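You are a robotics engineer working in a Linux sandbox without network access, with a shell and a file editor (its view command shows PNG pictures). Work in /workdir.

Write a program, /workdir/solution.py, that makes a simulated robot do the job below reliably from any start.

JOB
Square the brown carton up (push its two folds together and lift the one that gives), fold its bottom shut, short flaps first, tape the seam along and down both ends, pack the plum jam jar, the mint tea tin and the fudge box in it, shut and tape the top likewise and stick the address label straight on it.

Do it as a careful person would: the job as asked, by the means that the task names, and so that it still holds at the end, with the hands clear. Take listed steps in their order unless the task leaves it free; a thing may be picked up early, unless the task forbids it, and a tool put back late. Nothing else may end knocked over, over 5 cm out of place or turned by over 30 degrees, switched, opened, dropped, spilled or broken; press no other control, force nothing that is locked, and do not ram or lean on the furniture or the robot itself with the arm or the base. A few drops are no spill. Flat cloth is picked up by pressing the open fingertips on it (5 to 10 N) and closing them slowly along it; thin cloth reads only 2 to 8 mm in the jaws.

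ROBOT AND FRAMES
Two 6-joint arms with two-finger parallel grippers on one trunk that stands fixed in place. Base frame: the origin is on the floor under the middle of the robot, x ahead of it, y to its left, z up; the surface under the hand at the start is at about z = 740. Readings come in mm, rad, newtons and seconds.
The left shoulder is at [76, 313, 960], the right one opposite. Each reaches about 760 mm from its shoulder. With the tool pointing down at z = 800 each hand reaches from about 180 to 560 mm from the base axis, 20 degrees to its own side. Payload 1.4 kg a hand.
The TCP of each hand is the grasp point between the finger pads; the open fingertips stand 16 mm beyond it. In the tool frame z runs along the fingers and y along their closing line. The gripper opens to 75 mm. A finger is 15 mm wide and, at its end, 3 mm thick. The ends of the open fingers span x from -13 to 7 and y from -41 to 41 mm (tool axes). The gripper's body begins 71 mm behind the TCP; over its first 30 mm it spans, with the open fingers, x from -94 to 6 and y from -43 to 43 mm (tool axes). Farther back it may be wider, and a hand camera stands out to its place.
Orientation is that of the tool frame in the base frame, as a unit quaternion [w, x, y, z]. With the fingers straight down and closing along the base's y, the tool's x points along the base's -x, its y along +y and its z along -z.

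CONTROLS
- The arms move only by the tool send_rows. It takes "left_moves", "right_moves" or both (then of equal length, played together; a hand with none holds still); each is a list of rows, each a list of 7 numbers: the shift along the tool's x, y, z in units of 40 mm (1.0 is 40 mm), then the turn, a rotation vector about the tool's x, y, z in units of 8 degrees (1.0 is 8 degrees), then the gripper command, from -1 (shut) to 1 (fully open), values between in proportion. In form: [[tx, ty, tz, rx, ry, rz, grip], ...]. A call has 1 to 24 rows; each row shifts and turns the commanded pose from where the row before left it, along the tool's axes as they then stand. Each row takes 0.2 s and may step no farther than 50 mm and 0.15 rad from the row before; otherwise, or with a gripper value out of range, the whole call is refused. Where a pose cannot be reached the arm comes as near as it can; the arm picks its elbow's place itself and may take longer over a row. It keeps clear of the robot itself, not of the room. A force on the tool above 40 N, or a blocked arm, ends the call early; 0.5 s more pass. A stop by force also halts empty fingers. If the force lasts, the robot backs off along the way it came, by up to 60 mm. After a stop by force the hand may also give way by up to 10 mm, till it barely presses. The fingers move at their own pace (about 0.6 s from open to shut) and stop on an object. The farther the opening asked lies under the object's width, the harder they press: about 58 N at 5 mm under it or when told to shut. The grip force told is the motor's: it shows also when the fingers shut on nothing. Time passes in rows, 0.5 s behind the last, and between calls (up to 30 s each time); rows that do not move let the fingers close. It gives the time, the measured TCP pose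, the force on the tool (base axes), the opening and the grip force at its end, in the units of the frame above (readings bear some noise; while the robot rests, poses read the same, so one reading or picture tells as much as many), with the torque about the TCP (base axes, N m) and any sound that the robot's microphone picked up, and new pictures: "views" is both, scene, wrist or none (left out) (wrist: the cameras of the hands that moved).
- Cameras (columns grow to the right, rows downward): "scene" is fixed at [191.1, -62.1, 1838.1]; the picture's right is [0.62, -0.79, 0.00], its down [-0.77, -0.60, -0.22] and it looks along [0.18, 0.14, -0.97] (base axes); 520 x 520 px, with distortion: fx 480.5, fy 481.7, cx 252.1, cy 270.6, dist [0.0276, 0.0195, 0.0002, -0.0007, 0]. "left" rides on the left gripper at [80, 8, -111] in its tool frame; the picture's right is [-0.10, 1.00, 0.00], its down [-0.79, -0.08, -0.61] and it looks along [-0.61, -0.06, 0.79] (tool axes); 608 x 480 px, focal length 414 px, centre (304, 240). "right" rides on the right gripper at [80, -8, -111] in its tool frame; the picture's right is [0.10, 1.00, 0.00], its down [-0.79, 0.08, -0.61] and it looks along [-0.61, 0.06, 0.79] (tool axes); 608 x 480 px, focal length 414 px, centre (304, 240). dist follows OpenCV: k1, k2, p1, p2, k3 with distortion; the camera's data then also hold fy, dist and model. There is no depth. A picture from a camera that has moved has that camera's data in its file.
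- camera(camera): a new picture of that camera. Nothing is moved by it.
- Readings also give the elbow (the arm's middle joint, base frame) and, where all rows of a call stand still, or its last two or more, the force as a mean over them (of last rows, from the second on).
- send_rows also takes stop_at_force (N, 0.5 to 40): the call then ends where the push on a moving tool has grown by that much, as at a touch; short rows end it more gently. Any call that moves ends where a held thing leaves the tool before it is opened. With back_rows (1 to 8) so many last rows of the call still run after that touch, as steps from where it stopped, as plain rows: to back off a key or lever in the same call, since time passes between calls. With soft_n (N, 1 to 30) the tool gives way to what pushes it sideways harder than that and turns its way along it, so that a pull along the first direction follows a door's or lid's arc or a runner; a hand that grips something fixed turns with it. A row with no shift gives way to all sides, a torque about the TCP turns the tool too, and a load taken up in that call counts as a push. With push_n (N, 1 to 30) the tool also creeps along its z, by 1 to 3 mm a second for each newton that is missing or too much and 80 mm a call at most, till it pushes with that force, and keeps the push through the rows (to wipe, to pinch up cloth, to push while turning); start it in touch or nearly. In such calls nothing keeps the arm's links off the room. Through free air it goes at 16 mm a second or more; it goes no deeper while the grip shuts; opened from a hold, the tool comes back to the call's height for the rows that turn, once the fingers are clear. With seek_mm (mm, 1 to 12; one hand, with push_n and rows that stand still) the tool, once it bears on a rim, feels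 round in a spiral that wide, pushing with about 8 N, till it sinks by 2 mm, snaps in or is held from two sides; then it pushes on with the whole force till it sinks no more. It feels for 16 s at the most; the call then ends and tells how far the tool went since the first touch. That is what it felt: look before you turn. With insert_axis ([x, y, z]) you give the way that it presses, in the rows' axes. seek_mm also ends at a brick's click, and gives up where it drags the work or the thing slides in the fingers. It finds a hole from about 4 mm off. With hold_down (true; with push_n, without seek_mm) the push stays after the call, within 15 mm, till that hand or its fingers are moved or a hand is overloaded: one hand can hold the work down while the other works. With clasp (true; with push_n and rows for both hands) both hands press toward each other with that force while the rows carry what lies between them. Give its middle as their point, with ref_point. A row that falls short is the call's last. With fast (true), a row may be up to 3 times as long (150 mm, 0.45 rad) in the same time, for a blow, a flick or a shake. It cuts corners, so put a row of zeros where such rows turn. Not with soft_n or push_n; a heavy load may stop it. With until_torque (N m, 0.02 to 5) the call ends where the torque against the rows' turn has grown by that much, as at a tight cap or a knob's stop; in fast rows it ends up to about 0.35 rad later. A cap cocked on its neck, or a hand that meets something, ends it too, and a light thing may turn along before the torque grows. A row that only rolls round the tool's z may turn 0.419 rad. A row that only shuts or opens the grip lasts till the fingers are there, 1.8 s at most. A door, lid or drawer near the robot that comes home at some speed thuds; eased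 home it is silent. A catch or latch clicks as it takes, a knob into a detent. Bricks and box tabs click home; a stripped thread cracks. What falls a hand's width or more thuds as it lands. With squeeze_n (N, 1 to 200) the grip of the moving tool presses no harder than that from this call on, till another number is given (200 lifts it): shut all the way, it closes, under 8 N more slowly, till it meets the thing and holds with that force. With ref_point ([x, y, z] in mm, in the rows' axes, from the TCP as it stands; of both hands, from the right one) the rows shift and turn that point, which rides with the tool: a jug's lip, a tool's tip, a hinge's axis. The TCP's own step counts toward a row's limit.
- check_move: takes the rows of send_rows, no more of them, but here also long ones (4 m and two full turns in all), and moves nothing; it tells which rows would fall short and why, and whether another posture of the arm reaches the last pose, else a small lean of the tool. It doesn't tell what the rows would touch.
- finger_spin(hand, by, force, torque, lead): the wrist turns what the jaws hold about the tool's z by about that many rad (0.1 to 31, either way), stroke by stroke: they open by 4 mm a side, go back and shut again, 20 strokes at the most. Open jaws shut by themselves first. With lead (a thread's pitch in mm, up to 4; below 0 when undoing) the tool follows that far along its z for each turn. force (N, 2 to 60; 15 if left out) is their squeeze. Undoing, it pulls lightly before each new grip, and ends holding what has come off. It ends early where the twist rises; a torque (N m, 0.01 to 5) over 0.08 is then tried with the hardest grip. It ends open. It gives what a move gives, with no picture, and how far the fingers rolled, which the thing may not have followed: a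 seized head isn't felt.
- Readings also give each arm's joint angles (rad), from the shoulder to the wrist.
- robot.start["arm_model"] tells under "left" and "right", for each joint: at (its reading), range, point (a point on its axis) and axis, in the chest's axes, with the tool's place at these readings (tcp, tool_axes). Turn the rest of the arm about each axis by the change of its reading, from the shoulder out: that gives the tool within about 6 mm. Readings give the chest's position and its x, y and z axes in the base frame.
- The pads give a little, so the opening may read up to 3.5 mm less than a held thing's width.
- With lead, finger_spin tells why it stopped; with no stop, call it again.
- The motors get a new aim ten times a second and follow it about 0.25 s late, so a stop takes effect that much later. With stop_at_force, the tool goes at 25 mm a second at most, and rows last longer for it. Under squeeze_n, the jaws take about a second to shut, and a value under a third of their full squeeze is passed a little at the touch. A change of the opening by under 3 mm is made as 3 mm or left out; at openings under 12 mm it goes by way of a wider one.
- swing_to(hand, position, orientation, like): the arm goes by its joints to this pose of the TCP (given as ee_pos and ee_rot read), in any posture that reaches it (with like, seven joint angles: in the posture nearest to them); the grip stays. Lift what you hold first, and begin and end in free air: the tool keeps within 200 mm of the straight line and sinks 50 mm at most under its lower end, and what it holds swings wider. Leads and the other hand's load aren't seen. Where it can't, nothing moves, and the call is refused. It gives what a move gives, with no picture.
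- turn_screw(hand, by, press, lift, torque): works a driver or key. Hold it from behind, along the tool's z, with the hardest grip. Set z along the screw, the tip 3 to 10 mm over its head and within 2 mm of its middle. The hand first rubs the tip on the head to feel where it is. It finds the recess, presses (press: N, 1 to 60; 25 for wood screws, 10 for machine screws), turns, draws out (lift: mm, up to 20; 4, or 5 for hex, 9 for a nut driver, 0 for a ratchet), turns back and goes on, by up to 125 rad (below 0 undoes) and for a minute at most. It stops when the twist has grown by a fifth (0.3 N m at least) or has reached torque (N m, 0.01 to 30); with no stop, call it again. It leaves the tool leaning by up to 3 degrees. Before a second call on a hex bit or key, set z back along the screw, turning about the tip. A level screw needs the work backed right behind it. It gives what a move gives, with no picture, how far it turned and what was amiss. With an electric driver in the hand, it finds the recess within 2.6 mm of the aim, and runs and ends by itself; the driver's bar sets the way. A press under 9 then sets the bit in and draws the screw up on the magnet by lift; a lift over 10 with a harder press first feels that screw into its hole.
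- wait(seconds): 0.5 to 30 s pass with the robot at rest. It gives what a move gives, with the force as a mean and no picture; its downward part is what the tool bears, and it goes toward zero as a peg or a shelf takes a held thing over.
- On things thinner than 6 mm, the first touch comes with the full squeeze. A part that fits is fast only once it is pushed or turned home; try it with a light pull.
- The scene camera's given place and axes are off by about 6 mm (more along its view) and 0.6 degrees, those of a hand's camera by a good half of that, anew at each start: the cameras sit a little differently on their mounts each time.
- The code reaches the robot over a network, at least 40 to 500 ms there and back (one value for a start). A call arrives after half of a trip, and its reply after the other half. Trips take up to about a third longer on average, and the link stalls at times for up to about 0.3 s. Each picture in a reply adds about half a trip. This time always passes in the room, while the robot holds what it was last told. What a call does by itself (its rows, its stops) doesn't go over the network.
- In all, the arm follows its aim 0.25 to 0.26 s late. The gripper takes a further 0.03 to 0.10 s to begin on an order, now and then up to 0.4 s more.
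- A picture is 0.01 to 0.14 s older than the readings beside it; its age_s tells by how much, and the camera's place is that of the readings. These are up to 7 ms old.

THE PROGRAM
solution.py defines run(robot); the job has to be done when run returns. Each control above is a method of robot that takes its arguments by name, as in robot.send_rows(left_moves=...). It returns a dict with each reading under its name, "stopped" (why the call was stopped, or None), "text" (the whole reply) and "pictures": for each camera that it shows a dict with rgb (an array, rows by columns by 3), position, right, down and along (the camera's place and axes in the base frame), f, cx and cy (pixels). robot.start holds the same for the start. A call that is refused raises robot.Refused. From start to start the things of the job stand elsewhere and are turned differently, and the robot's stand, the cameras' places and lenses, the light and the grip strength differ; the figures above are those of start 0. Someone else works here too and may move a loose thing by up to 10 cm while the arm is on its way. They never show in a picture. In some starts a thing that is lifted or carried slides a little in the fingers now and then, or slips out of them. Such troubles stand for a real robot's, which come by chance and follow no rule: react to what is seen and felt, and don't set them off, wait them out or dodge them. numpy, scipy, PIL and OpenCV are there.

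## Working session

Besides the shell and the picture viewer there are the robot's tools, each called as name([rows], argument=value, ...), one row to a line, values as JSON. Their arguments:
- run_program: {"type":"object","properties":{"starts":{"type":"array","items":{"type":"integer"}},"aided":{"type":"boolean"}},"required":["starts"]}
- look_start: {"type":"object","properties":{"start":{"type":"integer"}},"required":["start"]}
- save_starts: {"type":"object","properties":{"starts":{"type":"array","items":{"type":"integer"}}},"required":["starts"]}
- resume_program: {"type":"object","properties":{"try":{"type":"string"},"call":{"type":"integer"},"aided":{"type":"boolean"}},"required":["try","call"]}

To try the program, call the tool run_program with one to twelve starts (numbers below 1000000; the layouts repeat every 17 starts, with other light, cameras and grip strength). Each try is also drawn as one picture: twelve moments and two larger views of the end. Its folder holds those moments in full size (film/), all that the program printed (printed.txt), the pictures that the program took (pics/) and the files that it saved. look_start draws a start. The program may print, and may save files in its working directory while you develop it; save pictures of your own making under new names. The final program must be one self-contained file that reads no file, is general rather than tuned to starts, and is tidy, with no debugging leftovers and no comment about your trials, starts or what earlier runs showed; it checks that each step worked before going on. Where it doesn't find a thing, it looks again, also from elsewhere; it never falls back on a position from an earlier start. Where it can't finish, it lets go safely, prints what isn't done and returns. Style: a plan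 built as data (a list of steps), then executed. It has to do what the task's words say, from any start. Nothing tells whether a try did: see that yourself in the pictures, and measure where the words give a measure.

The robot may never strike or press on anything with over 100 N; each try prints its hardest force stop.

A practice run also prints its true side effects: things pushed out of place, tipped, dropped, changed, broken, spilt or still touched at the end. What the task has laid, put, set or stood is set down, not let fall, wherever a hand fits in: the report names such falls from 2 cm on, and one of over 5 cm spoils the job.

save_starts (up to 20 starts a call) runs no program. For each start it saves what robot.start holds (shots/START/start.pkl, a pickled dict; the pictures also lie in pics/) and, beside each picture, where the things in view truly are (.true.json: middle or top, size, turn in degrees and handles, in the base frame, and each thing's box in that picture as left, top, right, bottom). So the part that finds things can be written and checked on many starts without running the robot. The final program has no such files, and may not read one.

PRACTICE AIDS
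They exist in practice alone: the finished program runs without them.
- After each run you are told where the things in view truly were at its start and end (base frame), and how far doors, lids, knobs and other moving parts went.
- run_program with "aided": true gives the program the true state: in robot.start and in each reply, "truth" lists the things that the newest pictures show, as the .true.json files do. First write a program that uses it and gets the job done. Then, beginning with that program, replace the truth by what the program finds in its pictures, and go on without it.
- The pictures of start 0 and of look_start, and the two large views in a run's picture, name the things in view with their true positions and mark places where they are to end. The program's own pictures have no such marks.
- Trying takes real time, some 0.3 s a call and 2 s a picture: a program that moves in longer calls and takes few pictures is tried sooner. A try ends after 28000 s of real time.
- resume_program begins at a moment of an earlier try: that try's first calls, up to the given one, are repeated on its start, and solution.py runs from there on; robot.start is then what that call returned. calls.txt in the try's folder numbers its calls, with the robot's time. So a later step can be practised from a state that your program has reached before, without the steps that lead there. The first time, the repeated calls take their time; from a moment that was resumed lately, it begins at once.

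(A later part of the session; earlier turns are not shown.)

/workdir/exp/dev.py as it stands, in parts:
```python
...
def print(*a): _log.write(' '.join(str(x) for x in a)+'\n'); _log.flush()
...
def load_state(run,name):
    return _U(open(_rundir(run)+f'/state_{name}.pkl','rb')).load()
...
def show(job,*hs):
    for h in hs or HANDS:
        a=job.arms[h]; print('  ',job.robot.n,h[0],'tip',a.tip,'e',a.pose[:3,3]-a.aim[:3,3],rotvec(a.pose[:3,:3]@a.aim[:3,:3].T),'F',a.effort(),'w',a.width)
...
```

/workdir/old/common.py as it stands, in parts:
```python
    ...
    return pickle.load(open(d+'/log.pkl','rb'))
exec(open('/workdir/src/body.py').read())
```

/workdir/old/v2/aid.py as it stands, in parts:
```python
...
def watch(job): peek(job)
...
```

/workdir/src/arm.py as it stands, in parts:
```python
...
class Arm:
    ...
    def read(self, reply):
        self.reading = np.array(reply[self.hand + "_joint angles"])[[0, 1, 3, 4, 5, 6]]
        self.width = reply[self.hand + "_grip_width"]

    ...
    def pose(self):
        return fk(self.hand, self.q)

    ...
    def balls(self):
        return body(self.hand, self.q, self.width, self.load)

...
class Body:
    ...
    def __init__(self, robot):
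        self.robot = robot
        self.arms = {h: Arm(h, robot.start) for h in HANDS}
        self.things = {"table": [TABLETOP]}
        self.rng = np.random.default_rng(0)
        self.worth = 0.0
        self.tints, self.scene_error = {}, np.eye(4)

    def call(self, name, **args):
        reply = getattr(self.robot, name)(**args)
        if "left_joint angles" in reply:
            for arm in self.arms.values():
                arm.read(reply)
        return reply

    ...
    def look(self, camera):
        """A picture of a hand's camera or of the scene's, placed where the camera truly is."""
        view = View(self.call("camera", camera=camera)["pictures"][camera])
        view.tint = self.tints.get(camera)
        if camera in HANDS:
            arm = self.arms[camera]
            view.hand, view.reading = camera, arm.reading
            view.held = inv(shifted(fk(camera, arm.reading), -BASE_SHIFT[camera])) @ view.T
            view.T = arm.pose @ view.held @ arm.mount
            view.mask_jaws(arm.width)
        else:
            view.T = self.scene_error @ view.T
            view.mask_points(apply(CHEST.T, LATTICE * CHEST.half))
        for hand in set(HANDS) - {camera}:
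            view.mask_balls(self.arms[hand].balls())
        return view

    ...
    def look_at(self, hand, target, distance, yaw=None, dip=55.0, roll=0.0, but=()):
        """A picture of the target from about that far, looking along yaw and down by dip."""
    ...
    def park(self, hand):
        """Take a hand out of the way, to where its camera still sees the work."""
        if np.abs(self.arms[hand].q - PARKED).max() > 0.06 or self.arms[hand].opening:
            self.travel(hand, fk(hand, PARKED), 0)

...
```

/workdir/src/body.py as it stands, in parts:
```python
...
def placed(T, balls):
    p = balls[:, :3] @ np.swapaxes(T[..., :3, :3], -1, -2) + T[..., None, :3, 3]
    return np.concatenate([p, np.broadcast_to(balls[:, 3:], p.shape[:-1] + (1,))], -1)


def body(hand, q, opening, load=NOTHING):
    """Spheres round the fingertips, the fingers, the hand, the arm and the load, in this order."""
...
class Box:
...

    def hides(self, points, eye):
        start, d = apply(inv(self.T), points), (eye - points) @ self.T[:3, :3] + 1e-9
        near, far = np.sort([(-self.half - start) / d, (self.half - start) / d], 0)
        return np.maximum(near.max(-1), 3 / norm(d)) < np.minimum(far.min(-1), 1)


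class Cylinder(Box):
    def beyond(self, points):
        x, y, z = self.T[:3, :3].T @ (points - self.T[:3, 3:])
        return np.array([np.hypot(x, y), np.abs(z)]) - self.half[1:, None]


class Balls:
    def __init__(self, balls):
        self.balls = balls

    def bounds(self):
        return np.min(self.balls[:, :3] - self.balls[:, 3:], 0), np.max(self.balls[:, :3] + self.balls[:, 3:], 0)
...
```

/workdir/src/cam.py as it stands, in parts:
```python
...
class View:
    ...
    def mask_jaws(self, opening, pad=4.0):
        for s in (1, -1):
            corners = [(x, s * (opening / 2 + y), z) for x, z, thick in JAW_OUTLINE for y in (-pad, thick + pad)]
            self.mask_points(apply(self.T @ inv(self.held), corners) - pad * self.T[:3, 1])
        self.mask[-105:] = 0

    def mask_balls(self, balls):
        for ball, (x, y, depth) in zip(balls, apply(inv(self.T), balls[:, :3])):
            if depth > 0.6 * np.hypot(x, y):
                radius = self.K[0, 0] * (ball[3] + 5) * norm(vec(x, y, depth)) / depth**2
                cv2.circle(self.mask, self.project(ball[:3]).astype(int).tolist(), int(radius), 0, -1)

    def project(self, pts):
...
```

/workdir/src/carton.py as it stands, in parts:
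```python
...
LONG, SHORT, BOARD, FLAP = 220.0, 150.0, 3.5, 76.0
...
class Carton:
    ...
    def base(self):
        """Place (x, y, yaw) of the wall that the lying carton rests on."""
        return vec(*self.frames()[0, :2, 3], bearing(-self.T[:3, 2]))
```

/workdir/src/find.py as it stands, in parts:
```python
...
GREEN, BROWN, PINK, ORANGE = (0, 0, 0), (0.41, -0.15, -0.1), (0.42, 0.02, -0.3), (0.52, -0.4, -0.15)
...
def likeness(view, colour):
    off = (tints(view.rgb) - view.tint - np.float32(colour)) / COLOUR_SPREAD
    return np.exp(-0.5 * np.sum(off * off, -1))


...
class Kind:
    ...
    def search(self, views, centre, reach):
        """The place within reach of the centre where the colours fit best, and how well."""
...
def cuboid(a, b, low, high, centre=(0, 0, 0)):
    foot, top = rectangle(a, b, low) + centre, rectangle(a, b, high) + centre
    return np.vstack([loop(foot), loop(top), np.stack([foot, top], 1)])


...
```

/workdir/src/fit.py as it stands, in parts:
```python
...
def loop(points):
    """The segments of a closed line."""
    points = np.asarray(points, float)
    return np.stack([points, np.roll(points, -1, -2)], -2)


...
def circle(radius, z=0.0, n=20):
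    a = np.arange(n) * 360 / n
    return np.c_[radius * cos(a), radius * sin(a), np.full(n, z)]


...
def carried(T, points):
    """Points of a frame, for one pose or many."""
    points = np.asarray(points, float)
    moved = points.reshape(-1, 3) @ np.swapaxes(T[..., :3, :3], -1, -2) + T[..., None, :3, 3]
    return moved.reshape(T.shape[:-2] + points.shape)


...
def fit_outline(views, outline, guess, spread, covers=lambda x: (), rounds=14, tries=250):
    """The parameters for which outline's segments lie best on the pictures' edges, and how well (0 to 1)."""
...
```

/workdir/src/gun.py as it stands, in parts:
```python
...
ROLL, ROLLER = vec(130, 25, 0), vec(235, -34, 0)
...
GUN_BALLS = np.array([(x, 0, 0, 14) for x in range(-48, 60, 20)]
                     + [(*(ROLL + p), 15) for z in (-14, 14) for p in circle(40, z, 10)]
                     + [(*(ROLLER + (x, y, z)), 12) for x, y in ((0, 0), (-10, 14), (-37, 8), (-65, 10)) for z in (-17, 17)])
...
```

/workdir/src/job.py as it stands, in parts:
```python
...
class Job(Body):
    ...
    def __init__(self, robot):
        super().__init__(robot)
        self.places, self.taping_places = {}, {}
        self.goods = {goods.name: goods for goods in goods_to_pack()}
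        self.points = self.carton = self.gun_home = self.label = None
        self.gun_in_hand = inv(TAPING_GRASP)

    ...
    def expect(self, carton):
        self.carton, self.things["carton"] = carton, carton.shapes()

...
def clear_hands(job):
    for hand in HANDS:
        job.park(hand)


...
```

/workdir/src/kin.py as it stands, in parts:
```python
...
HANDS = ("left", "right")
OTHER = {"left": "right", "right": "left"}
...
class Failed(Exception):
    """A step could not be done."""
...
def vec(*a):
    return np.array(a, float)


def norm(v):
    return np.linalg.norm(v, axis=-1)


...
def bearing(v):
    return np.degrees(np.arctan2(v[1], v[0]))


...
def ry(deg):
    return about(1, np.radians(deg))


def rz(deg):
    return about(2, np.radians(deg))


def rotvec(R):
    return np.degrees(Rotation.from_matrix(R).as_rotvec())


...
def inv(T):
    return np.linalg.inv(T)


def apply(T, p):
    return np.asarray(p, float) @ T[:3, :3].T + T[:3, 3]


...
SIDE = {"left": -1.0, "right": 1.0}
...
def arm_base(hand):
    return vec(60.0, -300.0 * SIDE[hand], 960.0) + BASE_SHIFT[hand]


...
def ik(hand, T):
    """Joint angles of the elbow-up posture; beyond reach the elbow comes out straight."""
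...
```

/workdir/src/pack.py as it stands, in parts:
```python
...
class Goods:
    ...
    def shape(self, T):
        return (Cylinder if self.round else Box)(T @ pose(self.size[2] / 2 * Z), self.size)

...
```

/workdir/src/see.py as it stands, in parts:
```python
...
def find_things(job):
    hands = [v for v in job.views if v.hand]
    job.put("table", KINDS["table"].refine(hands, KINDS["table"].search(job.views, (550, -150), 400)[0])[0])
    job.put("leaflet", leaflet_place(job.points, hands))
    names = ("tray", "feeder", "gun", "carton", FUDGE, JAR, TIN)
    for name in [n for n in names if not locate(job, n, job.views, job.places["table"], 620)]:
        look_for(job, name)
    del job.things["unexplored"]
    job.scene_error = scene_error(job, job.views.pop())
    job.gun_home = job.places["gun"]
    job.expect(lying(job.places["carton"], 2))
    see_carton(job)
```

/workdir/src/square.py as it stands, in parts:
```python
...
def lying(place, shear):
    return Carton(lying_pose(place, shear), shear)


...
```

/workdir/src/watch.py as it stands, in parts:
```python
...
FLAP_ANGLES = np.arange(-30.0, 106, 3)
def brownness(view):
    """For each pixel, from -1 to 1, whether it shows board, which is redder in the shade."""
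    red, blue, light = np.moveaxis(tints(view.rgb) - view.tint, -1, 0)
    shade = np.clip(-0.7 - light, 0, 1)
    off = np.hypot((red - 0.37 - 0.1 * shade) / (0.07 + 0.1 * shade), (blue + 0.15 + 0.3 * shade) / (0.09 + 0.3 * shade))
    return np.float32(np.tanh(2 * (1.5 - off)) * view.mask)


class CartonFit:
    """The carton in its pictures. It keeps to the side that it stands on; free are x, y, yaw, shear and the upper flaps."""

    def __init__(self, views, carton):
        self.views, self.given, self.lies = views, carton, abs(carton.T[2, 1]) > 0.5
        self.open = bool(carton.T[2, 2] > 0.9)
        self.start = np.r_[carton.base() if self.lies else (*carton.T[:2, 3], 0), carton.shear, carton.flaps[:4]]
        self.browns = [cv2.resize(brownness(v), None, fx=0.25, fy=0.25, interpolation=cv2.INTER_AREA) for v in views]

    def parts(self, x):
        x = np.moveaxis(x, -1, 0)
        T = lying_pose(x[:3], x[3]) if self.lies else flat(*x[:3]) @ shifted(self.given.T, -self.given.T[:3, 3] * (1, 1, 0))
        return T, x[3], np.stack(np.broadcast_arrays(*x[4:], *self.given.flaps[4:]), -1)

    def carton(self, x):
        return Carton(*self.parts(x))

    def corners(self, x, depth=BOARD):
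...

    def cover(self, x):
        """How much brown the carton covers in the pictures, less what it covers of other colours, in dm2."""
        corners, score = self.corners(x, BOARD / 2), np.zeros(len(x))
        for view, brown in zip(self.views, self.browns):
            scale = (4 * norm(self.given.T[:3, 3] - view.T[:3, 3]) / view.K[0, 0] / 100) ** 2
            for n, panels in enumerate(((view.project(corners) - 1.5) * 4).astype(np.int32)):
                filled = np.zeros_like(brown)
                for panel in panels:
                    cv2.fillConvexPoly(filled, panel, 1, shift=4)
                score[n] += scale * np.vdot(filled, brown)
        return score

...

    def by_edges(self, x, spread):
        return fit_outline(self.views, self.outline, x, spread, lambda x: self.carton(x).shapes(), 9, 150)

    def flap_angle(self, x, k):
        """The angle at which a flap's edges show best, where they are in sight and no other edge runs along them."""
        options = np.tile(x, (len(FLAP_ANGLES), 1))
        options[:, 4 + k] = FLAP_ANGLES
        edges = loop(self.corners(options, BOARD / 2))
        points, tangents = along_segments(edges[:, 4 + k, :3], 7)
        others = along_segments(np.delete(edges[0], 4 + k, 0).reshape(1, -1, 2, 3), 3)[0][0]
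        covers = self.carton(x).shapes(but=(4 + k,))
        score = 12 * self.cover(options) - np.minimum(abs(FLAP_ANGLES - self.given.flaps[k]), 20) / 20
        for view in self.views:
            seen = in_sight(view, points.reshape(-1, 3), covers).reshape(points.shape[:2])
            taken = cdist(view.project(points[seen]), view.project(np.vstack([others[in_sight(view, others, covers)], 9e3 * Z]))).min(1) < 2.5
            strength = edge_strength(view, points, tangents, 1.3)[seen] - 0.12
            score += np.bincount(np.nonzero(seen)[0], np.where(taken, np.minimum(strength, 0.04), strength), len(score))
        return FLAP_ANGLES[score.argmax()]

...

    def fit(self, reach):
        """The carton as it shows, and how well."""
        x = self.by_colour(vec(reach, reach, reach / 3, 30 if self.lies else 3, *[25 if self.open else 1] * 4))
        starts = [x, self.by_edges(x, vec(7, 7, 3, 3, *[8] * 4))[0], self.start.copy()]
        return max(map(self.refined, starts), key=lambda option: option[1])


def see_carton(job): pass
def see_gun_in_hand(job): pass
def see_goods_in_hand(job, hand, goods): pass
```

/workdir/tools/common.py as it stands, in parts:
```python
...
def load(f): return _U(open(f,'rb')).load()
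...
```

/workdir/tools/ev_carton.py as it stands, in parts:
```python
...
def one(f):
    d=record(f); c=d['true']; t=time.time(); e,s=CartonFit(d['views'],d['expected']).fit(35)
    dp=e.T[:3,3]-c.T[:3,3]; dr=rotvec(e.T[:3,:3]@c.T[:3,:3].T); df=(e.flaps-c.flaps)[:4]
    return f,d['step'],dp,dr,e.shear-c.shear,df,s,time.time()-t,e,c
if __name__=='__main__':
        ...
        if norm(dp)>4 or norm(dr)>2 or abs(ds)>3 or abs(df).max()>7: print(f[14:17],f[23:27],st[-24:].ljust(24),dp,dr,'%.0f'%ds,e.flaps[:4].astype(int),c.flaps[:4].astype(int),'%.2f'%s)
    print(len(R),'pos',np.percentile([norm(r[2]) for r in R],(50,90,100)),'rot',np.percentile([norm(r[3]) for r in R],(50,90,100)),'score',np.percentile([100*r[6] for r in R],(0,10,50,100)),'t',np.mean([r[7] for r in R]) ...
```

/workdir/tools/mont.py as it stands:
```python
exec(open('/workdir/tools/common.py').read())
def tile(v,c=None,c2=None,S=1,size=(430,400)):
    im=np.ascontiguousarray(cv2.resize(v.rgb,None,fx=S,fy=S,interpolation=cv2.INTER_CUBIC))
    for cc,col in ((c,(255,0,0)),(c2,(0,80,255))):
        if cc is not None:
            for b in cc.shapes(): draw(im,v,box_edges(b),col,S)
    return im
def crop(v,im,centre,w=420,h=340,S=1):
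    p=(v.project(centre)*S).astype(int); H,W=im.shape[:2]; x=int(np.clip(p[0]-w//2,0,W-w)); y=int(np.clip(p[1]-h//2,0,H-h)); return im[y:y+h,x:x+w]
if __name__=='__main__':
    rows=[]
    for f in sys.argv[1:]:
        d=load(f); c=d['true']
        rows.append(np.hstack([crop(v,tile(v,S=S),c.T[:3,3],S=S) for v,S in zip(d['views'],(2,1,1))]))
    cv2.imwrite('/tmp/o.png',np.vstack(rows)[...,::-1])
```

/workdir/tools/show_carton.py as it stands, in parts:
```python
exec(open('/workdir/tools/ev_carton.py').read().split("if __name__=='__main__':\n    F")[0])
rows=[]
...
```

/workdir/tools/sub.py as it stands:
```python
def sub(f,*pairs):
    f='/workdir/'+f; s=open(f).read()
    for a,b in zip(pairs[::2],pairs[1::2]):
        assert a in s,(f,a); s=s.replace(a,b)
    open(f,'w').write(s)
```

View /tmp/o.png

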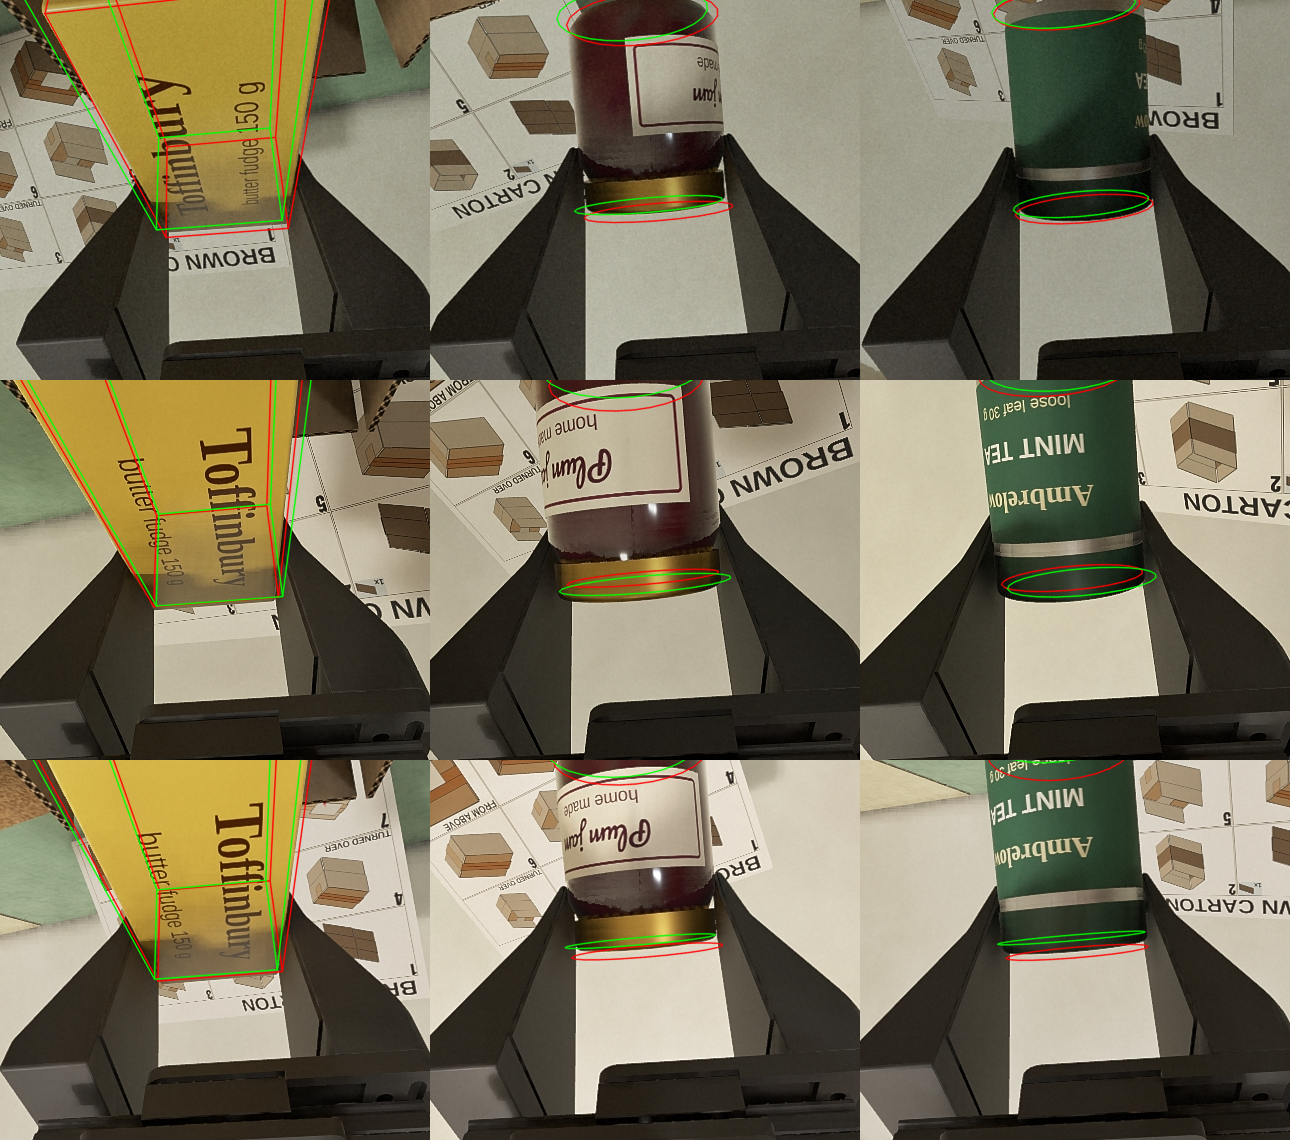

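```bash
cd /workdir; cat > /tmp/e.py <<'E'
exec(open('/workdir/tools/sub.py').read())
sub('src/body.py','''    def hides(self, points, eye):
        start, d = apply(inv(self.T), points), (eye - points) @ self.T[:3, :3] + 1e-9
        near, far = np.sort([(-self.half - start) / d, (self.half - start) / d], 0)
        return''','''    def crossings(self, start, d):
        return np.sort([(-self.half - start) / d, (self.half - start) / d], 0)

    def hides(self, points, eye):
        d = (eye - points) @ self.T[:3, :3] + 1e-9
        near, far = self.crossings(apply(inv(self.T), points), d)
        return''','''- self.half[1:, None]
''','''- self.half[1:, None]

    def crossings(self, start, d):
        p, v = start[:, :2], d[:, :2]
        middle = -np.sum(p * v, 1) / np.sum(v * v, 1)
        width = np.sqrt(np.maximum((self.half[0] - 1) ** 2 - norm(p + middle[:, None] * v) ** 2, 0)) / norm(v)
        return np.stack([(middle - width, middle + width), super().crossings(start, d)[..., 2]], -1)
''')
sub('src/arm.py','''            view.mask_balls(self.arms[hand].balls())''','''            view.mask_balls(body(hand, self.arms[hand].q, self.arms[hand].width))''')
s=open('/workdir/src/watch.py').read()
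s=s[:s.index('def see_carton')]+'''def see_carton(job):
    """Look at the carton from afar, then from above on both sides; it may not be as it was meant to be."""
    if job.seen is job.carton and job.seen_at == job.moves:
        return
    clear_hands(job)
    free = [hand for hand in HANDS if not job.arms[hand].holds]
    views = [job.look(camera) for camera in ("scene", *free)]
    guesses = [job.carton] + [job.seen] * bool(abs(job.seen.T[2] - job.carton.T[2])[:3].max() > 0.5)
    for reach in (30, 70, 140):
        carton, share = max((CartonFit(views, guess).roughly(reach) for guess in guesses), key=lambda option: option[1])
        if share > 0.75:
            break
    job.expect(carton)
    middle = corners(carton).mean(0)
    for hand in free:
        with contextlib.suppress(Failed):
            views.append(job.look_at(hand, middle, 430, bearing(middle - arm_base(hand)) + 15 * SIDE[hand], 55))
    carton, score = CartonFit(views, guesses[0], carton).closely()
    if score < 0.18:
        raise Failed("the carton does not stand as it should")
    job.expect(carton)
    job.seen, job.seen_at = carton, job.moves


# ---------------------------------------------------------------- watching what is held

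def drum(radius, low, high, eyes, centre=0 * X):
    """The rims of an upright cylinder, and its sides as they show from the eyes."""
    sides = [centre + rz(bearing(eye - centre) + turn) @ X * radius for eye in eyes for turn in (-84, 84)]
    return np.vstack([loop(circle(radius, z, 24) + centre) for z in (low, high)] + [[(p + low * Z, p + high * Z) for p in sides]])


def see_held(job, hand, F, middle, yaws, edges, solid):
    """A held thing's frame in the tool's: it may have slid or swung between the pads. edges are made for the eyes."""
    T, views = job.arms[hand].pose, [job.look(hand)]
    for yaw in yaws:
        with contextlib.suppress(Failed):
            views.append(job.look_at(OTHER[hand], apply(F, middle), 290, yaw, 25))
    job.park(OTHER[hand])
    return inv(T) @ fit_held(views, T, F, edges(apply(inv(F), [v.T[:3, 3] for v in views])), solid, job.things["carton"])


def fit_held(views, T, F, edges, solid, covers):
    def frames(x):
        return T @ pose(x[..., :3], ry(x[..., 3])) @ inv(T) @ F

    x, score = fit_outline(views, lambda x: carried(frames(x), edges), np.zeros(4), vec(8, 2, 7, 4),
                           lambda x: [*covers, *solid(frames(x))], 16, 300)
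    return frames(x * (score > 0.15))


def gun_edges(eyes):
    return np.vstack([drum(54.5, -25, 25, eyes, ROLL), loop(circle(37.6, 25, 24) + ROLL), drum(12, -25, 25, eyes, ROLLER)])


def gun_solids(G):
    return [Cylinder(G @ pose(ROLL), (109, 109, 50)), Box(G @ pose((150, 5, -28)), (160, 55, 3)), Box(G @ pose(5 * X), (130, 23, 28))]


def see_gun_in_hand(job):
    arm = job.arms["right"]
    job.gun_in_hand = see_held(job, "right", arm.pose @ job.gun_in_hand, ROLL + 30 * X, (-70, -25), gun_edges, gun_solids)
    arm.load = placed(job.gun_in_hand, GUN_BALLS)


def see_goods_in_hand(job, hand, goods):
    arm = job.arms[hand]
    F, (x, y, height) = arm.pose @ inv(goods.grasp), goods.size
    held = see_held(job, hand, F, height / 2 * Z, [bearing(F[:, 0]) - 80 * SIDE[hand]],
                    lambda eyes: drum(x / 2, 0, height, eyes) if goods.round else cuboid(x, y, 0, height), lambda F: [goods.shape(F)])
    goods.grasp, arm.load = inv(held), placed(held, goods.balls())
'''
a=s.index('class CartonFit'); b=s.index('    def parts')
s=s[:a]+'''class CartonFit:
    """The carton in its pictures. It keeps to the side that it stands on; free are x, y, yaw, shear and the upper flaps."""

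    def __init__(self, views, expected, start=None):
        self.views, self.expected, self.given = views, expected, start or expected
        self.lies, self.open = abs(self.given.T[2, 1]) > 0.5, bool(self.given.T[2, 2] > 0.9)
        self.start = np.r_[self.given.base() if self.lies else (*self.given.T[:2, 3], 0), self.given.shear, self.given.flaps[:4]]
        self.browns = [cv2.resize(brownness(v), None, fx=0.25, fy=0.25, interpolation=cv2.INTER_AREA) for v in views]

'''+s[b:]
a=s.index('    def cover'); b=s.index('    def by_edges')
s=s[:a]+'''    def cover(self, x, layers=None):
        """How much brown the carton covers in the pictures, less what it covers of other colours, in dm2."""
        corners, score = self.corners(x, BOARD / 2), np.zeros(len(x))
        for view, brown in zip(self.views, layers or self.browns):
            scale = (4 * norm(self.given.T[:3, 3] - view.T[:3, 3]) / view.K[0, 0] / 100) ** 2
            for n, panels in enumerate(((view.project(corners) - 1.5) * 4).astype(np.int32)):
                filled = np.zeros_like(brown)
                for panel in panels:
                    cv2.fillConvexPoly(filled, panel, 1, shift=4)
                score[n] += scale * np.vdot(filled, brown)
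        return score

    def roughly(self, reach):
        """The carton by its colour alone, and how brown it shows (up to 1)."""
        spread = vec(reach, reach, reach / 3, 30 if self.lies else 3, *[25 if self.open else 1] * 4)
        rng, mean, cov = np.random.default_rng(2), self.start, np.diag(np.square(spread))
        for n in range(12):
            x = rng.multivariate_normal(mean, cov, 150 if n else 15 * reach)
            x[0], x[:, 3] = mean, np.maximum(x[:, 3], 2)
            best = x[np.argsort(0.02 * np.sum(((x - self.start) / spread) ** 2, 1) - self.cover(x))[:20]]
            mean, cov = best.mean(0), 0.7 * np.cov(best.T) + 0.3 * cov
        return self.carton(mean), self.cover(best[:1])[0] / (self.cover(best[:1], [abs(brown) for brown in self.browns])[0] + 0.1)

'''+s[b:]
a=s.index('    def fit(self'); b=s.index('def see_carton')
s=s[:a]+'''    def closely(self):
        """The carton by its edges, and how well they show."""
        starts = [self.start.copy(), self.by_edges(self.start, vec(7, 7, 3, 3, *[8] * 4))[0]]
        return max(map(self.refined, starts), key=lambda option: option[1])


'''+s[b:]
open('/workdir/src/watch.py','w').write(s)
sub('src/watch.py','''score = 12 * self.cover(options) - np.minimum(abs(FLAP_ANGLES - self.given.flaps[k]), 20) / 20''','''score = 30 * self.cover(options) - np.minimum(abs(FLAP_ANGLES - self.expected.flaps[k]), 20) / 7''',
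'''    return np.float32(np.tanh(2 * (1.5 - off)) * view.mask)''','''    return np.float32(np.maximum(np.tanh(2 * (1.5 - off)), likeness(view, ORANGE) * 2 - 1) * view.mask)''')
sub('src/arm.py','''        reply = getattr(self.robot, name)(**args)
''','''        reply = getattr(self.robot, name)(**args)
        self.moves += name != "camera"
''','self.worth = 0.0','self.worth, self.moves = 0.0, 0')
sub('src/job.py','''        self.points = self.carton = ''','''        self.points = self.carton = self.seen = self.seen_at = ''')
sub('src/see.py','''    job.expect(lying(job.places["carton"], 2))
''','''    job.seen = lying(job.places["carton"], 2)
    job.expect(job.seen)
''')
sub('tools/ev_carton.py',"e,s=CartonFit(d['views'],d['expected']).fit(35)","V=[v for v in d['views'] if v.hand!='right' or not d['holds']]; r,sh=CartonFit(V[:3],d['expected']).roughly(30); e,s=CartonFit(V,d['expected'],r).closely()",
"s,time.time()-t,e,c","s,sh,e,c","'t',np.mean([r[7] for r in R])","'share',np.percentile([100*r[7] for r in R],(0,10,50))")
E
python3 /tmp/e.py; cat > /tmp/a.py <<'E'
exec(open('/workdir/tools/mont.py').read().split("if __name__")[0])
for f in sorted(glob.glob('runs/09[01]*/data/*gunheld.pkl')):
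    d=load(f); G=d['G']; V=[v for v in d['views'] if v.hand]; T=d['poses']['right']; load_state(re.search(r'runs/0*(\d+)_start(\d+)',f).expand(r'\1_\2'),'22' if '090' in f else '2')
    for v in V[1:]: v.mask[:]=1; v.mask_jaws(75); v.mask_balls(body('right',ik('right',T),22))
    t=d['truth']; o=[]
    for W in (V,V[1:],V[:1]):
        F=fit_held(W,T,G,gun_edges(apply(inv(G),[v.T[:3,3] for v in W])),gun_solids,d['things']['carton']); D=inv(G)@F
        o.append(apply(D,ROLLER)-ROLLER); o.append(rotvec(D[:3,:3])[1].round(1))
        if W is V: print(apply(inv(F),t['handles'][0][:3]),apply(inv(F),t['centre'])-(93.5,16,0),end=' | ')
    print(*o)
E
OMP_NUM_THREADS=1 python3 /tmp/a.py;  OMP_NUM_THREADS=1 timeout 500 python3 tools/ev_carton.py 'runs/091*1[01][5672]/data/*carton.pkl'
```

```text
[-0.  -6.9 -1.7] [-0.  -6.  -2.5] | [7.  3.5 7.2] -0.0 [7.1 3.6 7.3] -0.1 [ 4.2  1.2 13.6] -5.1
[ 3.3 -3.8  9.8] [ 3.5 -1.6  6.2] | [ 1.2 -2.2  1.8] -1.5 [ 1.2 -2.3  1.7] -1.4 [ 3.2  2.8 12.3] -4.5
[-1.2 -4.9 -4.7] [-1.1 -2.8 -3.9] | [5.8 1.3 6.4] 0.7 [5.8 1.3 6.4] 0.7 [ 3.2  1.8 17.3] -6.0
[ 0.9 -2.9  1.8] [ 0.7 -2.3  1. ] | [5.7 3.3 7.8] -1.2 [6.1 3.1 7.8] -1.2 [ 2.1  2.3 16. ] -5.4
[ 1.5 -1.4  7. ] [ 1.7 -0.3  4.1] | [ 3.9 -2.5  3.7] -1.0 [ 4.  -2.5  1.7] 0.1 [ 2.6  2.  10. ] -3.7
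105 0124 and the carton bottom up [ 1.1 -0.9  0.3] [0.1 0.  0.3] -0 [ 0  0 -8 -2] [1 0 0 0] 0.32
105 0147 bottom's near short flap [ 1.2 -0.6  0. ] [0.  0.  0.2] -0 [ -2   1  -6 106] [ -1   0   0 101] 0.31
105 0158  bottom's far short flap [ 0.9 -0.8 -0. ] [-0.2 -0.1  0.2] -0 [ 6 26 -5 93] [-1 36  0 88] 0.32
105 0178 bottom's first long flap [2.1 7.4 0.1] [ 0.3  0.1 -2.9] 3 [-7 37 -3 91] [-1 36  0 88] 0.20
105 0196 bottom's first long flap [ 0.8 -2.2  0.2] [-0.5  0.  -0. ] -1 [46 86 -1 97] [45 84  0 88] 0.28
106 0220 ottom's second long flap [-0.4  1.8 -0.1] [0.1 0.2 0.2] -2 [45 84 45 96] [47 84 46 88] 0.38
106 0288 tape the bottom          [ 3.3 -0.   0.2] [-0.1 -0.2  0.3] 0 [ 41  57  49 -16] [90 90 90 90] 0.29
106 0327 n the carton open end up [-0.3  3.7  1.6] [ 0.  -0.2  0.1] -0 [-1  0  2  1] [1 0 0 0] 0.35
106 0445 he top's near short flap [1.6 0.6 0.1] [0.  0.  0.5] 1 [ 0  3  1 46] [ 1  0  0 54] 0.33
106 0500 he top's first long flap [-0.9 -0.5 -0.1] [0.3 0.2 0.7] -3 [-1 81 47 90] [-1 55 46 88] 0.35
106 0518 he top's first long flap [-0.9 -0.3 -0.1] [-0.   0.   0.8] -3 [-3 81 50 90] [-1 55 49 88] 0.35
106 0536 he top's first long flap [-0.9 -0.5  0. ] [-0.   0.   0.7] -3 [-2 81 49 90] [-1 55 49 88] 0.34
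107 0113 set the carton square    [-0.6  4.5 -0.3] [-0.  -0.  -0.1] -2 [-2 -3 -1  2] [0 0 1 0] 0.40
107 0265 tape the bottom          [ 0.4  0.6 -0.1] [ 0.  -0.1  0.5] -0 [54 87 84 87] [90 90 90 90] 0.34
112 0175  bottom's far short flap [-0.7 -1.   0.1] [-0.  -0.1 -0.1] 1 [ 0 53 -2 99] [-1 55  0 87] 0.39
112 0193 bottom's first long flap [-0.1  0.2  0.1] [ 0.  -0.  -0.3] 1 [ 45 105  -1 102] [47 84  0 88] 0.42
112 0206 ottom's second long flap [0.2 0.7 0.1] [0.4 0.1 0.2] 0 [ 45  83  46 105] [47 86 47 87] 0.44
112 0275 tape the bottom          [ 0.1 -0.9  0.1] [ 0.1 -0.   0.1] 0 [32 10 54 93] [90 90 90 90] 0.39
112 0442 the top's far short flap [-1.2 -1.   0. ] [0.  0.  0.1] 1 [ 2 53 -1 88] [ 0  0  0 87] 0.39
112 0453 the top's far short flap [-1.6 -1.1 -0. ] [ 0.1 -0.  -0.1] 1 [ 0 59 -1 88] [ 0  0  0 87] 0.39
112 0464 the top's far short flap [-1.8 -1.6 -0. ] [-0.   0.1  0. ] 1 [ 0 61 -1 88] [ 0  0  0 87] 0.38
116 0064 flat carton within reach [-0.2  0.5  5.5] [-2.3  0.4  0.1] 1 [ 0  0  1 -2] [0 0 0 0] 0.38
116 0074 flat carton within reach [-0.7  1.8  5.8] [-2.4 -0.3  0.6] 1 [-1  2  3 -2] [0 0 0 0] 0.36
116 0092 lift the fold that gives [-1.3  0.7  5.8] [-2.5 -0.3  0.3] 1 [ 0  3  2 -2] [0 0 0 0] 0.37
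98 pos [1.7 3.4 7.7] rot [0.4 0.6 2.9] score [20.3 32.7 37.3 48.3] share [68.4 85.7 94.3]
```

```bash
cd /workdir; grep -v "^== mark" runs/091_start105/out.txt | sed -n '14,75p' | cut -c1-150; awk '$1>=406' runs/091_start105/trace.txt | cut -c1-120
```

```text
-- 4 push the folds together
     92 at [451 -13 802] x[-41 -91 -0] z[-91 41 0] sh50 fl[0 0 1 0 0 0 0 0]
-- 5 set the carton square
     109 at [473 33 819] x[-41 -91 -0] z[-91 41 0] sh93 fl[0 0 1 0 0 0 0 0]
-- 6 stand the carton bottom up
     124 at [405 11 866] x[ 97 -25 0] z[ -0 0 100] sh80 fl[1 0 0 0 0 0 0 0]
-- 7 fold the bottom's near short flap
     135 at [436 -1 866] x[ 95 -31 -0] z[ 0 0 100] sh86 fl[-1 0 0 37 0 0 0 0]
-- 8 crease the bottom's near short flap
     147 at [425 6 866] x[ 96 -27 0] z[ -0 0 100] sh87 fl[ -1 0 0 101 0 0 0 0]
-- 9 fold the bottom's far short flap
     158 at [391 16 866] x[ 96 -27 -0] z[ 0 -0 100] sh88 fl[-1 36 0 88 0 0 0 0]
-- 10 fold the bottom's first long flap
     178 at [345 6 866] x[ 95 -32 0] z[ -0 0 100] sh87 fl[-1 36 0 88 5 0 0 0]
     196 at [333 8 866] x[ 97 -26 -0] z[ -0 -1 100] sh87 fl[45 84 0 88 5 0 -6 0]
-- 11 fold the bottom's second long flap
     209 at [333 -10 866] x[ 97 -25 0] z[ 0 1 100] sh90 fl[46 86 47 88 6 0 -6 0]
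-- 12 bring the bottom within the tape gun's reach
-- 13 tape the bottom
     214 locate gun True [ 348.1 -503.9  -12.5] err [-1.9 -1.9  0.5]
     216 see_near gun True [ 350.1 -502.4  -12.8] err [ 0.1 -0.4  0.2]
     229 see_near gun True [ 347.6 -527.1   36.8] err [-3.4 -0.1  0.8]
     gun off handle [ 4.3 -6.   5.6] centre [ 4.5 -3.8  4.5] roller [ 4.9 -0.6  2.8]
  NOTE 255 heard: rip, rip
  NOTE 258 heard: rip, rip
  NOTE 260 heard: rip
  NOTE 262 heard: rip, rip, rip
  NOTE 263 heard: rip, rip
  NOTE 267 right hand out of reach, approached as far as the arm can: row 8 (row 8: the arm would meet the robot's body; short by 4.0 mm and 0.0 rad)
  NOTE 267 heard: rip
trouble as I tape the bottom: the arm fell short of its way
  NOTE 270 heard: snap
     274 at [331 -7 866] x[ 97 -23 -0] z[ 0 0 100] sh90 fl[90 90 90 90 6 0 -9 0]
-- 14 lay the tape gun down
-- 15 turn the carton on its end
     300 at [480 43 854] x[ 0 1 -100] z[100 5 0] sh90 fl[90 90 90 90 5 0 -9 -1]
-- 16 turn the carton open end up
     314 at [431 67 792] x[ 97 -24 -0] z[ 0 -0 100] sh90 fl[ 5 -1 -9 1 90 90 90 89]
-- 17 pack the fudge box
     319 locate fudge box True [537.  345.3  -0.2] err [-1.   0.3 -0.2]
     321 see_near fudge box True [538.4 347.3   0. ] err [0.4 2.3 0. ]
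     held fudge box [-5.5 -2.4 -1. ] tilt 14 w 43.3
     346 at [429 68 792] x[ 97 -24 -0] z[ 0 -0 100] sh90 fl[ 5 -1 -9 0 90 90 90 89]
       fudge box [  2.2  -0.1 -25.5] tilt 0
-- 18 pack the plum jam jar
     351 locate plum jam jar True [589.3 259.8   0. ] err [-0.7  1.8  0. ]
     353 see_near plum jam jar True [587.4 263.9   0. ] err [-2.6  5.9  0. ]
     held plum jam jar [ 0.8 -3.4 -2.6] tilt 14 w 53.3
     376 at [432 67 792] x[ 97 -25 -0] z[ 0 -0 100] sh90 fl[ 5 -1 -9 0 90 90 90 89]
       fudge box [  2.    0.1 -25.5] tilt 0
       plum jam jar [ 82.   38.1 -11.2] tilt 0
-- 19 pack the mint tea tin
     381 locate mint tea tin True [482.7 262.8  -0. ] err [-2.3  0.8  0. ]
     383 see_near mint tea tin True [478.6 261.6   0. ] err [-6.4 -0.4  0. ]
     held mint tea tin [ 3.  -1.2 -1.4] tilt 6 w 50.0
     406 at [434 64 792] x[ 97 -23 -0] z[ 0 -0 100] sh90 fl[ 4 -1 -9 0 90 90 90 89]
       fudge box [  2.1  -0.8 -25.4] tilt 0
       plum jam jar [ 82.5  37.3 -11. ] tilt 0
       mint tea tin [ 85.7 -38.9 -10. ] tilt 0
-- 20 fold the top's near short flap
     419 at [462 59 792] x[ 97 -25 0] z[ -0 0 100] sh90 fl[ 4 -1 -9 1 90 90 90 89]
     432 at [577 28 792] x[ 97 -23 -0] z[ 0 -1 100] sh90 fl[ 4 -1 -9 1 90 90 90 89]
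407 travel:697 t939 r [300.4 107.5 961.1] F[ 0.5 -0.6 1.1] w30
408 press_flap:1622 t940 r [303. 107.7 945.3] F[ 0.1 -0.5 0.7] w30
409 press_flap:1622 t942 r [303.4 108.2 937.5] F[ 0.1 -0.2 0.4] w30
410 press_flap:1622 t943 r [302.9 107.6 930.9] F[0.2 0.2 0.2] w30
411 press_flap:1631 t947 r [326.3 99. 923.6] F[ 3.1 -0.3 -9.6] w30
412 press_flap:1631 t948 r [326.3 99. 922.7] F[ 3. -0.4 -10.9] w29
413 press_flap:1631 t950 r [326.8 99. 922.4] F[ 3. -0.2 -12.2] w29
414 press_flap:1637 t953 r [336.5 101.3 924.2] F[ 4.3 5.5 -19.7] w29
415 fold_flap:1644 t956 r [341.8 99.4 955.9] F[-0.4 -0.8 -0.7] w30
416 travel:697 t961 r [ 306.4 -345.3 1084.9] F[ 1.9 0.1 -2.4] w0
420 travel:697 t966 l [349.5 103. 952.1] F[-0.2 0.2 1.2] w30
421 press_flap:1622 t968 l [344.9 104.7 937.4] F[ 0.2 -0.1 1.1] w30
422 press_flap:1622 t969 l [345.9 103.9 930.8] F[ 0.3 -0.1 -0.4] w30
423 press_flap:1622 t970 l [345.7 103.7 921.8] F[0.1 0.1 0.2] w30
424 press_flap:1631 t973 l [348.7 105.4 915.1] F[ 7.3 -1.1 -20.5] w30
425 press_flap:1631 t975 l [348.1 105.4 915.1] F[ 7. -0.9 -22. ] w30
426 press_flap:1631 t976 l [347.5 105.6 914.5] F[ 6.8 -0.8 -23.2] w30
427 press_flap:1637 t980 l [461.9 70.8 898.9] F[ 7.1 -3.9 -23.7] w30
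428 fold_flap:1644 t984 l [390.3 92.7 945.9] F[-0.2 0.1 0.6] w30
429 travel:697 t987 l [ 300.1 348.2 1078.8] F[ 1.3 -0.3 -1.6] w0
433 travel:697 t992 l [466. 66.6 957.4] F[ 0.3 0.2 -0.5] w30
434 press_flap:1622 t994 l [468.8 66.8 939.5] F[-0.3 0.3 0.8] w30
435 press_flap:1622 t995 l [467.5 67.6 929.6] F[-0.1 0.2 0.8] w30
436 press_flap:1622 t996 l [468.9 69. 924.3] F[ 0. -0.1 0. ] w30
437 press_flap:1631 t1000 l [486.7 62.1 913.2] F[ 5.9 -1.2 -14.5] w30
438 press_flap:1631 t1001 l [487.4 61.8 913.5] F[ 5.6 -1.1 -16. ] w30
439 press_flap:1631 t1003 l [487.3 62.6 912.9] F[ 5.4 -1.1 -17.3] w30
440 press_flap:1637 t1007 l [563.6 30.1 904.9] F[ 6.1 -1.8 -17.2] w30
441 fold_flap:1644 t1010 l [502.9 60.9 938.1] F[-0.3 0. 0.8] w30
442 travel:697 t1014 l [ 300.7 348. 1078.5] F[-0.5 -0.4 0.2] w0
```

```bash
cd /workdir; for r in 086_start6 091_start106 091_start107 091_start112; do echo $r; grep -v "^== mark" runs/$r/out.txt | awk '/^-- 5/{p=1} /^-- 13/{p=0} p' | grep " at \|trouble" | sed 's/z\[[^]]*\]//' | cut -c1-110; done; grep -v "^== mark" runs/091_start105/out.txt | awk '/^-- 13/{p=1} p' | head -0; awk '$1>=110 && $1<=135' runs/091_start105/trace.txt | cut -c1-100
```

```text
086_start6
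     123 at [446 128 819] x[-36 -93 -0]  sh93 fl[0 0 1 0 0 0 0 0]
     141 at [435 39 866] x[ 97 -24 -0]  sh70 fl[-3 0 0 0 0 0 2 0]
     155 at [437 30 866] x[ 95 -32 0]  sh87 fl[-5 0 0 55 1 0 0 0]
     170 at [438 32 866] x[ 95 -30 -0]  sh87 fl[-5 0 0 99 1 0 0 0]
     183 at [442 33 866] x[ 96 -29 -0]  sh88 fl[-5 54 0 86 1 0 0 0]
     203 at [440 33 866] x[ 96 -29 -0]  sh87 fl[46 84 -1 89 1 0 1 0]
     218 at [431 -32 866] x[ 95 -32 0]  sh90 fl[46 86 29 86 1 0 1 0]
     231 at [429 -38 866] x[ 95 -32 0]  sh90 fl[47 86 43 86 2 0 1 0]
     236 at [429 -38 866] x[ 95 -32 0]  sh90 fl[47 86 43 86 2 0 1 0]
091_start106
     139 at [432 111 819] x[-37 -93 -0]  sh92 fl[0 0 0 0 0 0 0 0]
     154 at [405 42 866] x[ 97 -23 0]  sh83 fl[0 0 0 0 0 0 1 0]
     165 at [407 43 866] x[ 97 -25 0]  sh87 fl[-1 0 0 54 0 0 1 0]
     178 at [406 49 866] x[ 98 -20 0]  sh87 fl[ -1 0 0 101 0 0 1 0]
     189 at [410 48 866] x[ 98 -20 0]  sh88 fl[-1 55 0 88 0 0 0 0]
     207 at [409 51 866] x[ 98 -19 -1]  sh87 fl[46 84 0 89 0 0 0 0]
     220 at [411 30 866] x[ 98 -20 -0]  sh90 fl[47 84 46 88 0 0 -1 0]
091_start107
     113 at [456 109 819] x[ -1 -100 -0]  sh93 fl[0 0 1 0 0 0 0 0]
     129 at [422 16 866] x[ 97 -24 -0]  sh82 fl[1 0 0 0 0 0 0 0]
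     140 at [424 15 866] x[ 97 -25 -0]  sh87 fl[-1 0 0 52 0 0 1 0]
     153 at [422 21 866] x[ 98 -20 0]  sh87 fl[ -1 0 0 101 0 0 1 0]
     164 at [425 21 866] x[ 98 -20 -0]  sh87 fl[-1 54 0 88 0 0 0 0]
     182 at [426 24 866] x[ 98 -20 -0]  sh88 fl[46 84 0 88 0 0 1 0]
     195 at [426 -1 866] x[ 97 -22 -0]  sh90 fl[46 86 45 88 1 0 -1 0]
091_start112
trouble as I set the carton square: the arm fell short of its way
     99 at [443 19 802] x[ -6 -100 -0]  sh51 fl[0 0 1 0 0 0 0 0]
trouble as I set the carton square: the arm fell short of its way
     107 at [434 31 801] x[ -8 -100 -1]  sh49 fl[0 0 1 0 0 0 0 0]
     124 at [461 98 819] x[-30 -96 -0]  sh93 fl[0 0 0 0 0 0 0 0]
     140 at [420 15 866] x[ 97 -24 -0]  sh83 fl[0 0 0 0 0 0 0 0]
     151 at [419 16 866] x[ 97 -24 -0]  sh87 fl[-1 0 0 58 0 0 0 0]
     164 at [415 23 866] x[ 98 -18 -0]  sh87 fl[ -1 0 0 102 0 0 1 0]
     175 at [421 22 866] x[ 98 -18 -0]  sh88 fl[-1 55 0 87 0 0 0 0]
     193 at [421 25 866] x[ 98 -19 -0]  sh88 fl[47 84 0 88 0 0 2 0]
     206 at [421 3 866] x[ 98 -20 -0]  sh90 fl[47 86 47 87 1 0 2 0]
110 travel:697 t309 r [333.3 69.7 896.7] F[1.2 0.5 0.7] w40
111 stand_up:1418 t310 r [362.8 72.6 895.3] F[-0.8 -0.2 -0.3] w40
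112 stand_up:1418 t312 r [379.4 74.8 893.3] F[-0.1 -0.2 -1.5] w40
113 stand_up:1418 t313 r [394.4 76.3 893.4] F[-0.1 -0.2 -1.3] w40
114 can:30 t314 r [396.4 78.7 901.5] F[-0.5 -0. -2. ] w3
115 stand_up:1420 t320 r [ 393.5 -23. 1020.4] F[0.7 0.6 1.2] w3
116 stand_up:1420 t322 r [379.2 -59. 960.7] F[ 1.3 0.4 -1.9] w3
117 release:648 t324 r [379.2 -59. 960.7] F[ 1.3 0.4 -1.9] w3
118 release:649 t325 r [378.7 -59.7 957.4] F[ 0.7 0.2 -0.5] w30
119 release:650 t326 r [ 349.2 -50.2 1004.7] F[0.4 0.2 0.5] w30
120 swing:666 t328 r [ 352.3 -48.2 1005.8] F[0. 0.1 0.4] w30
121 travel:697 t332 r [ 302.1 -342.5 1080.3] F[ 1.4 -0.1 -0.4] w0
125 travel:697 t339 r [ 296.6 88.1 1033.6] F[ 0.4 0.4 -0.2] w30
126 press_flap:1622 t340 r [ 299.8 90.3 1018.6] F[ 0. -0.2 0.2] w30
127 press_flap:1622 t342 r [ 299.7 90.2 1008.6] F[ 0.1 -0. 0.2] w30
128 press_flap:1622 t343 r [ 299.7 90.2 1001. ] F[ 0.1 -0.1 0.1] w30
129 press_flap:1631 t347 r [340.7 70.4 984.3] F[ 0.2 1.7 -8.7] w30
130 press_flap:1637 t351 r [356.5 75.9 933.3] F[ 1.6 0.9 -7.6] w30
131 fold_flap:1644 t354 r [ 335.8 76.1 1029.2] F[ 0. 0.4 -0.2] w30
132 travel:697 t360 r [ 306.6 -345. 1083.5] F[-0.4 0.3 0.1] w0
```

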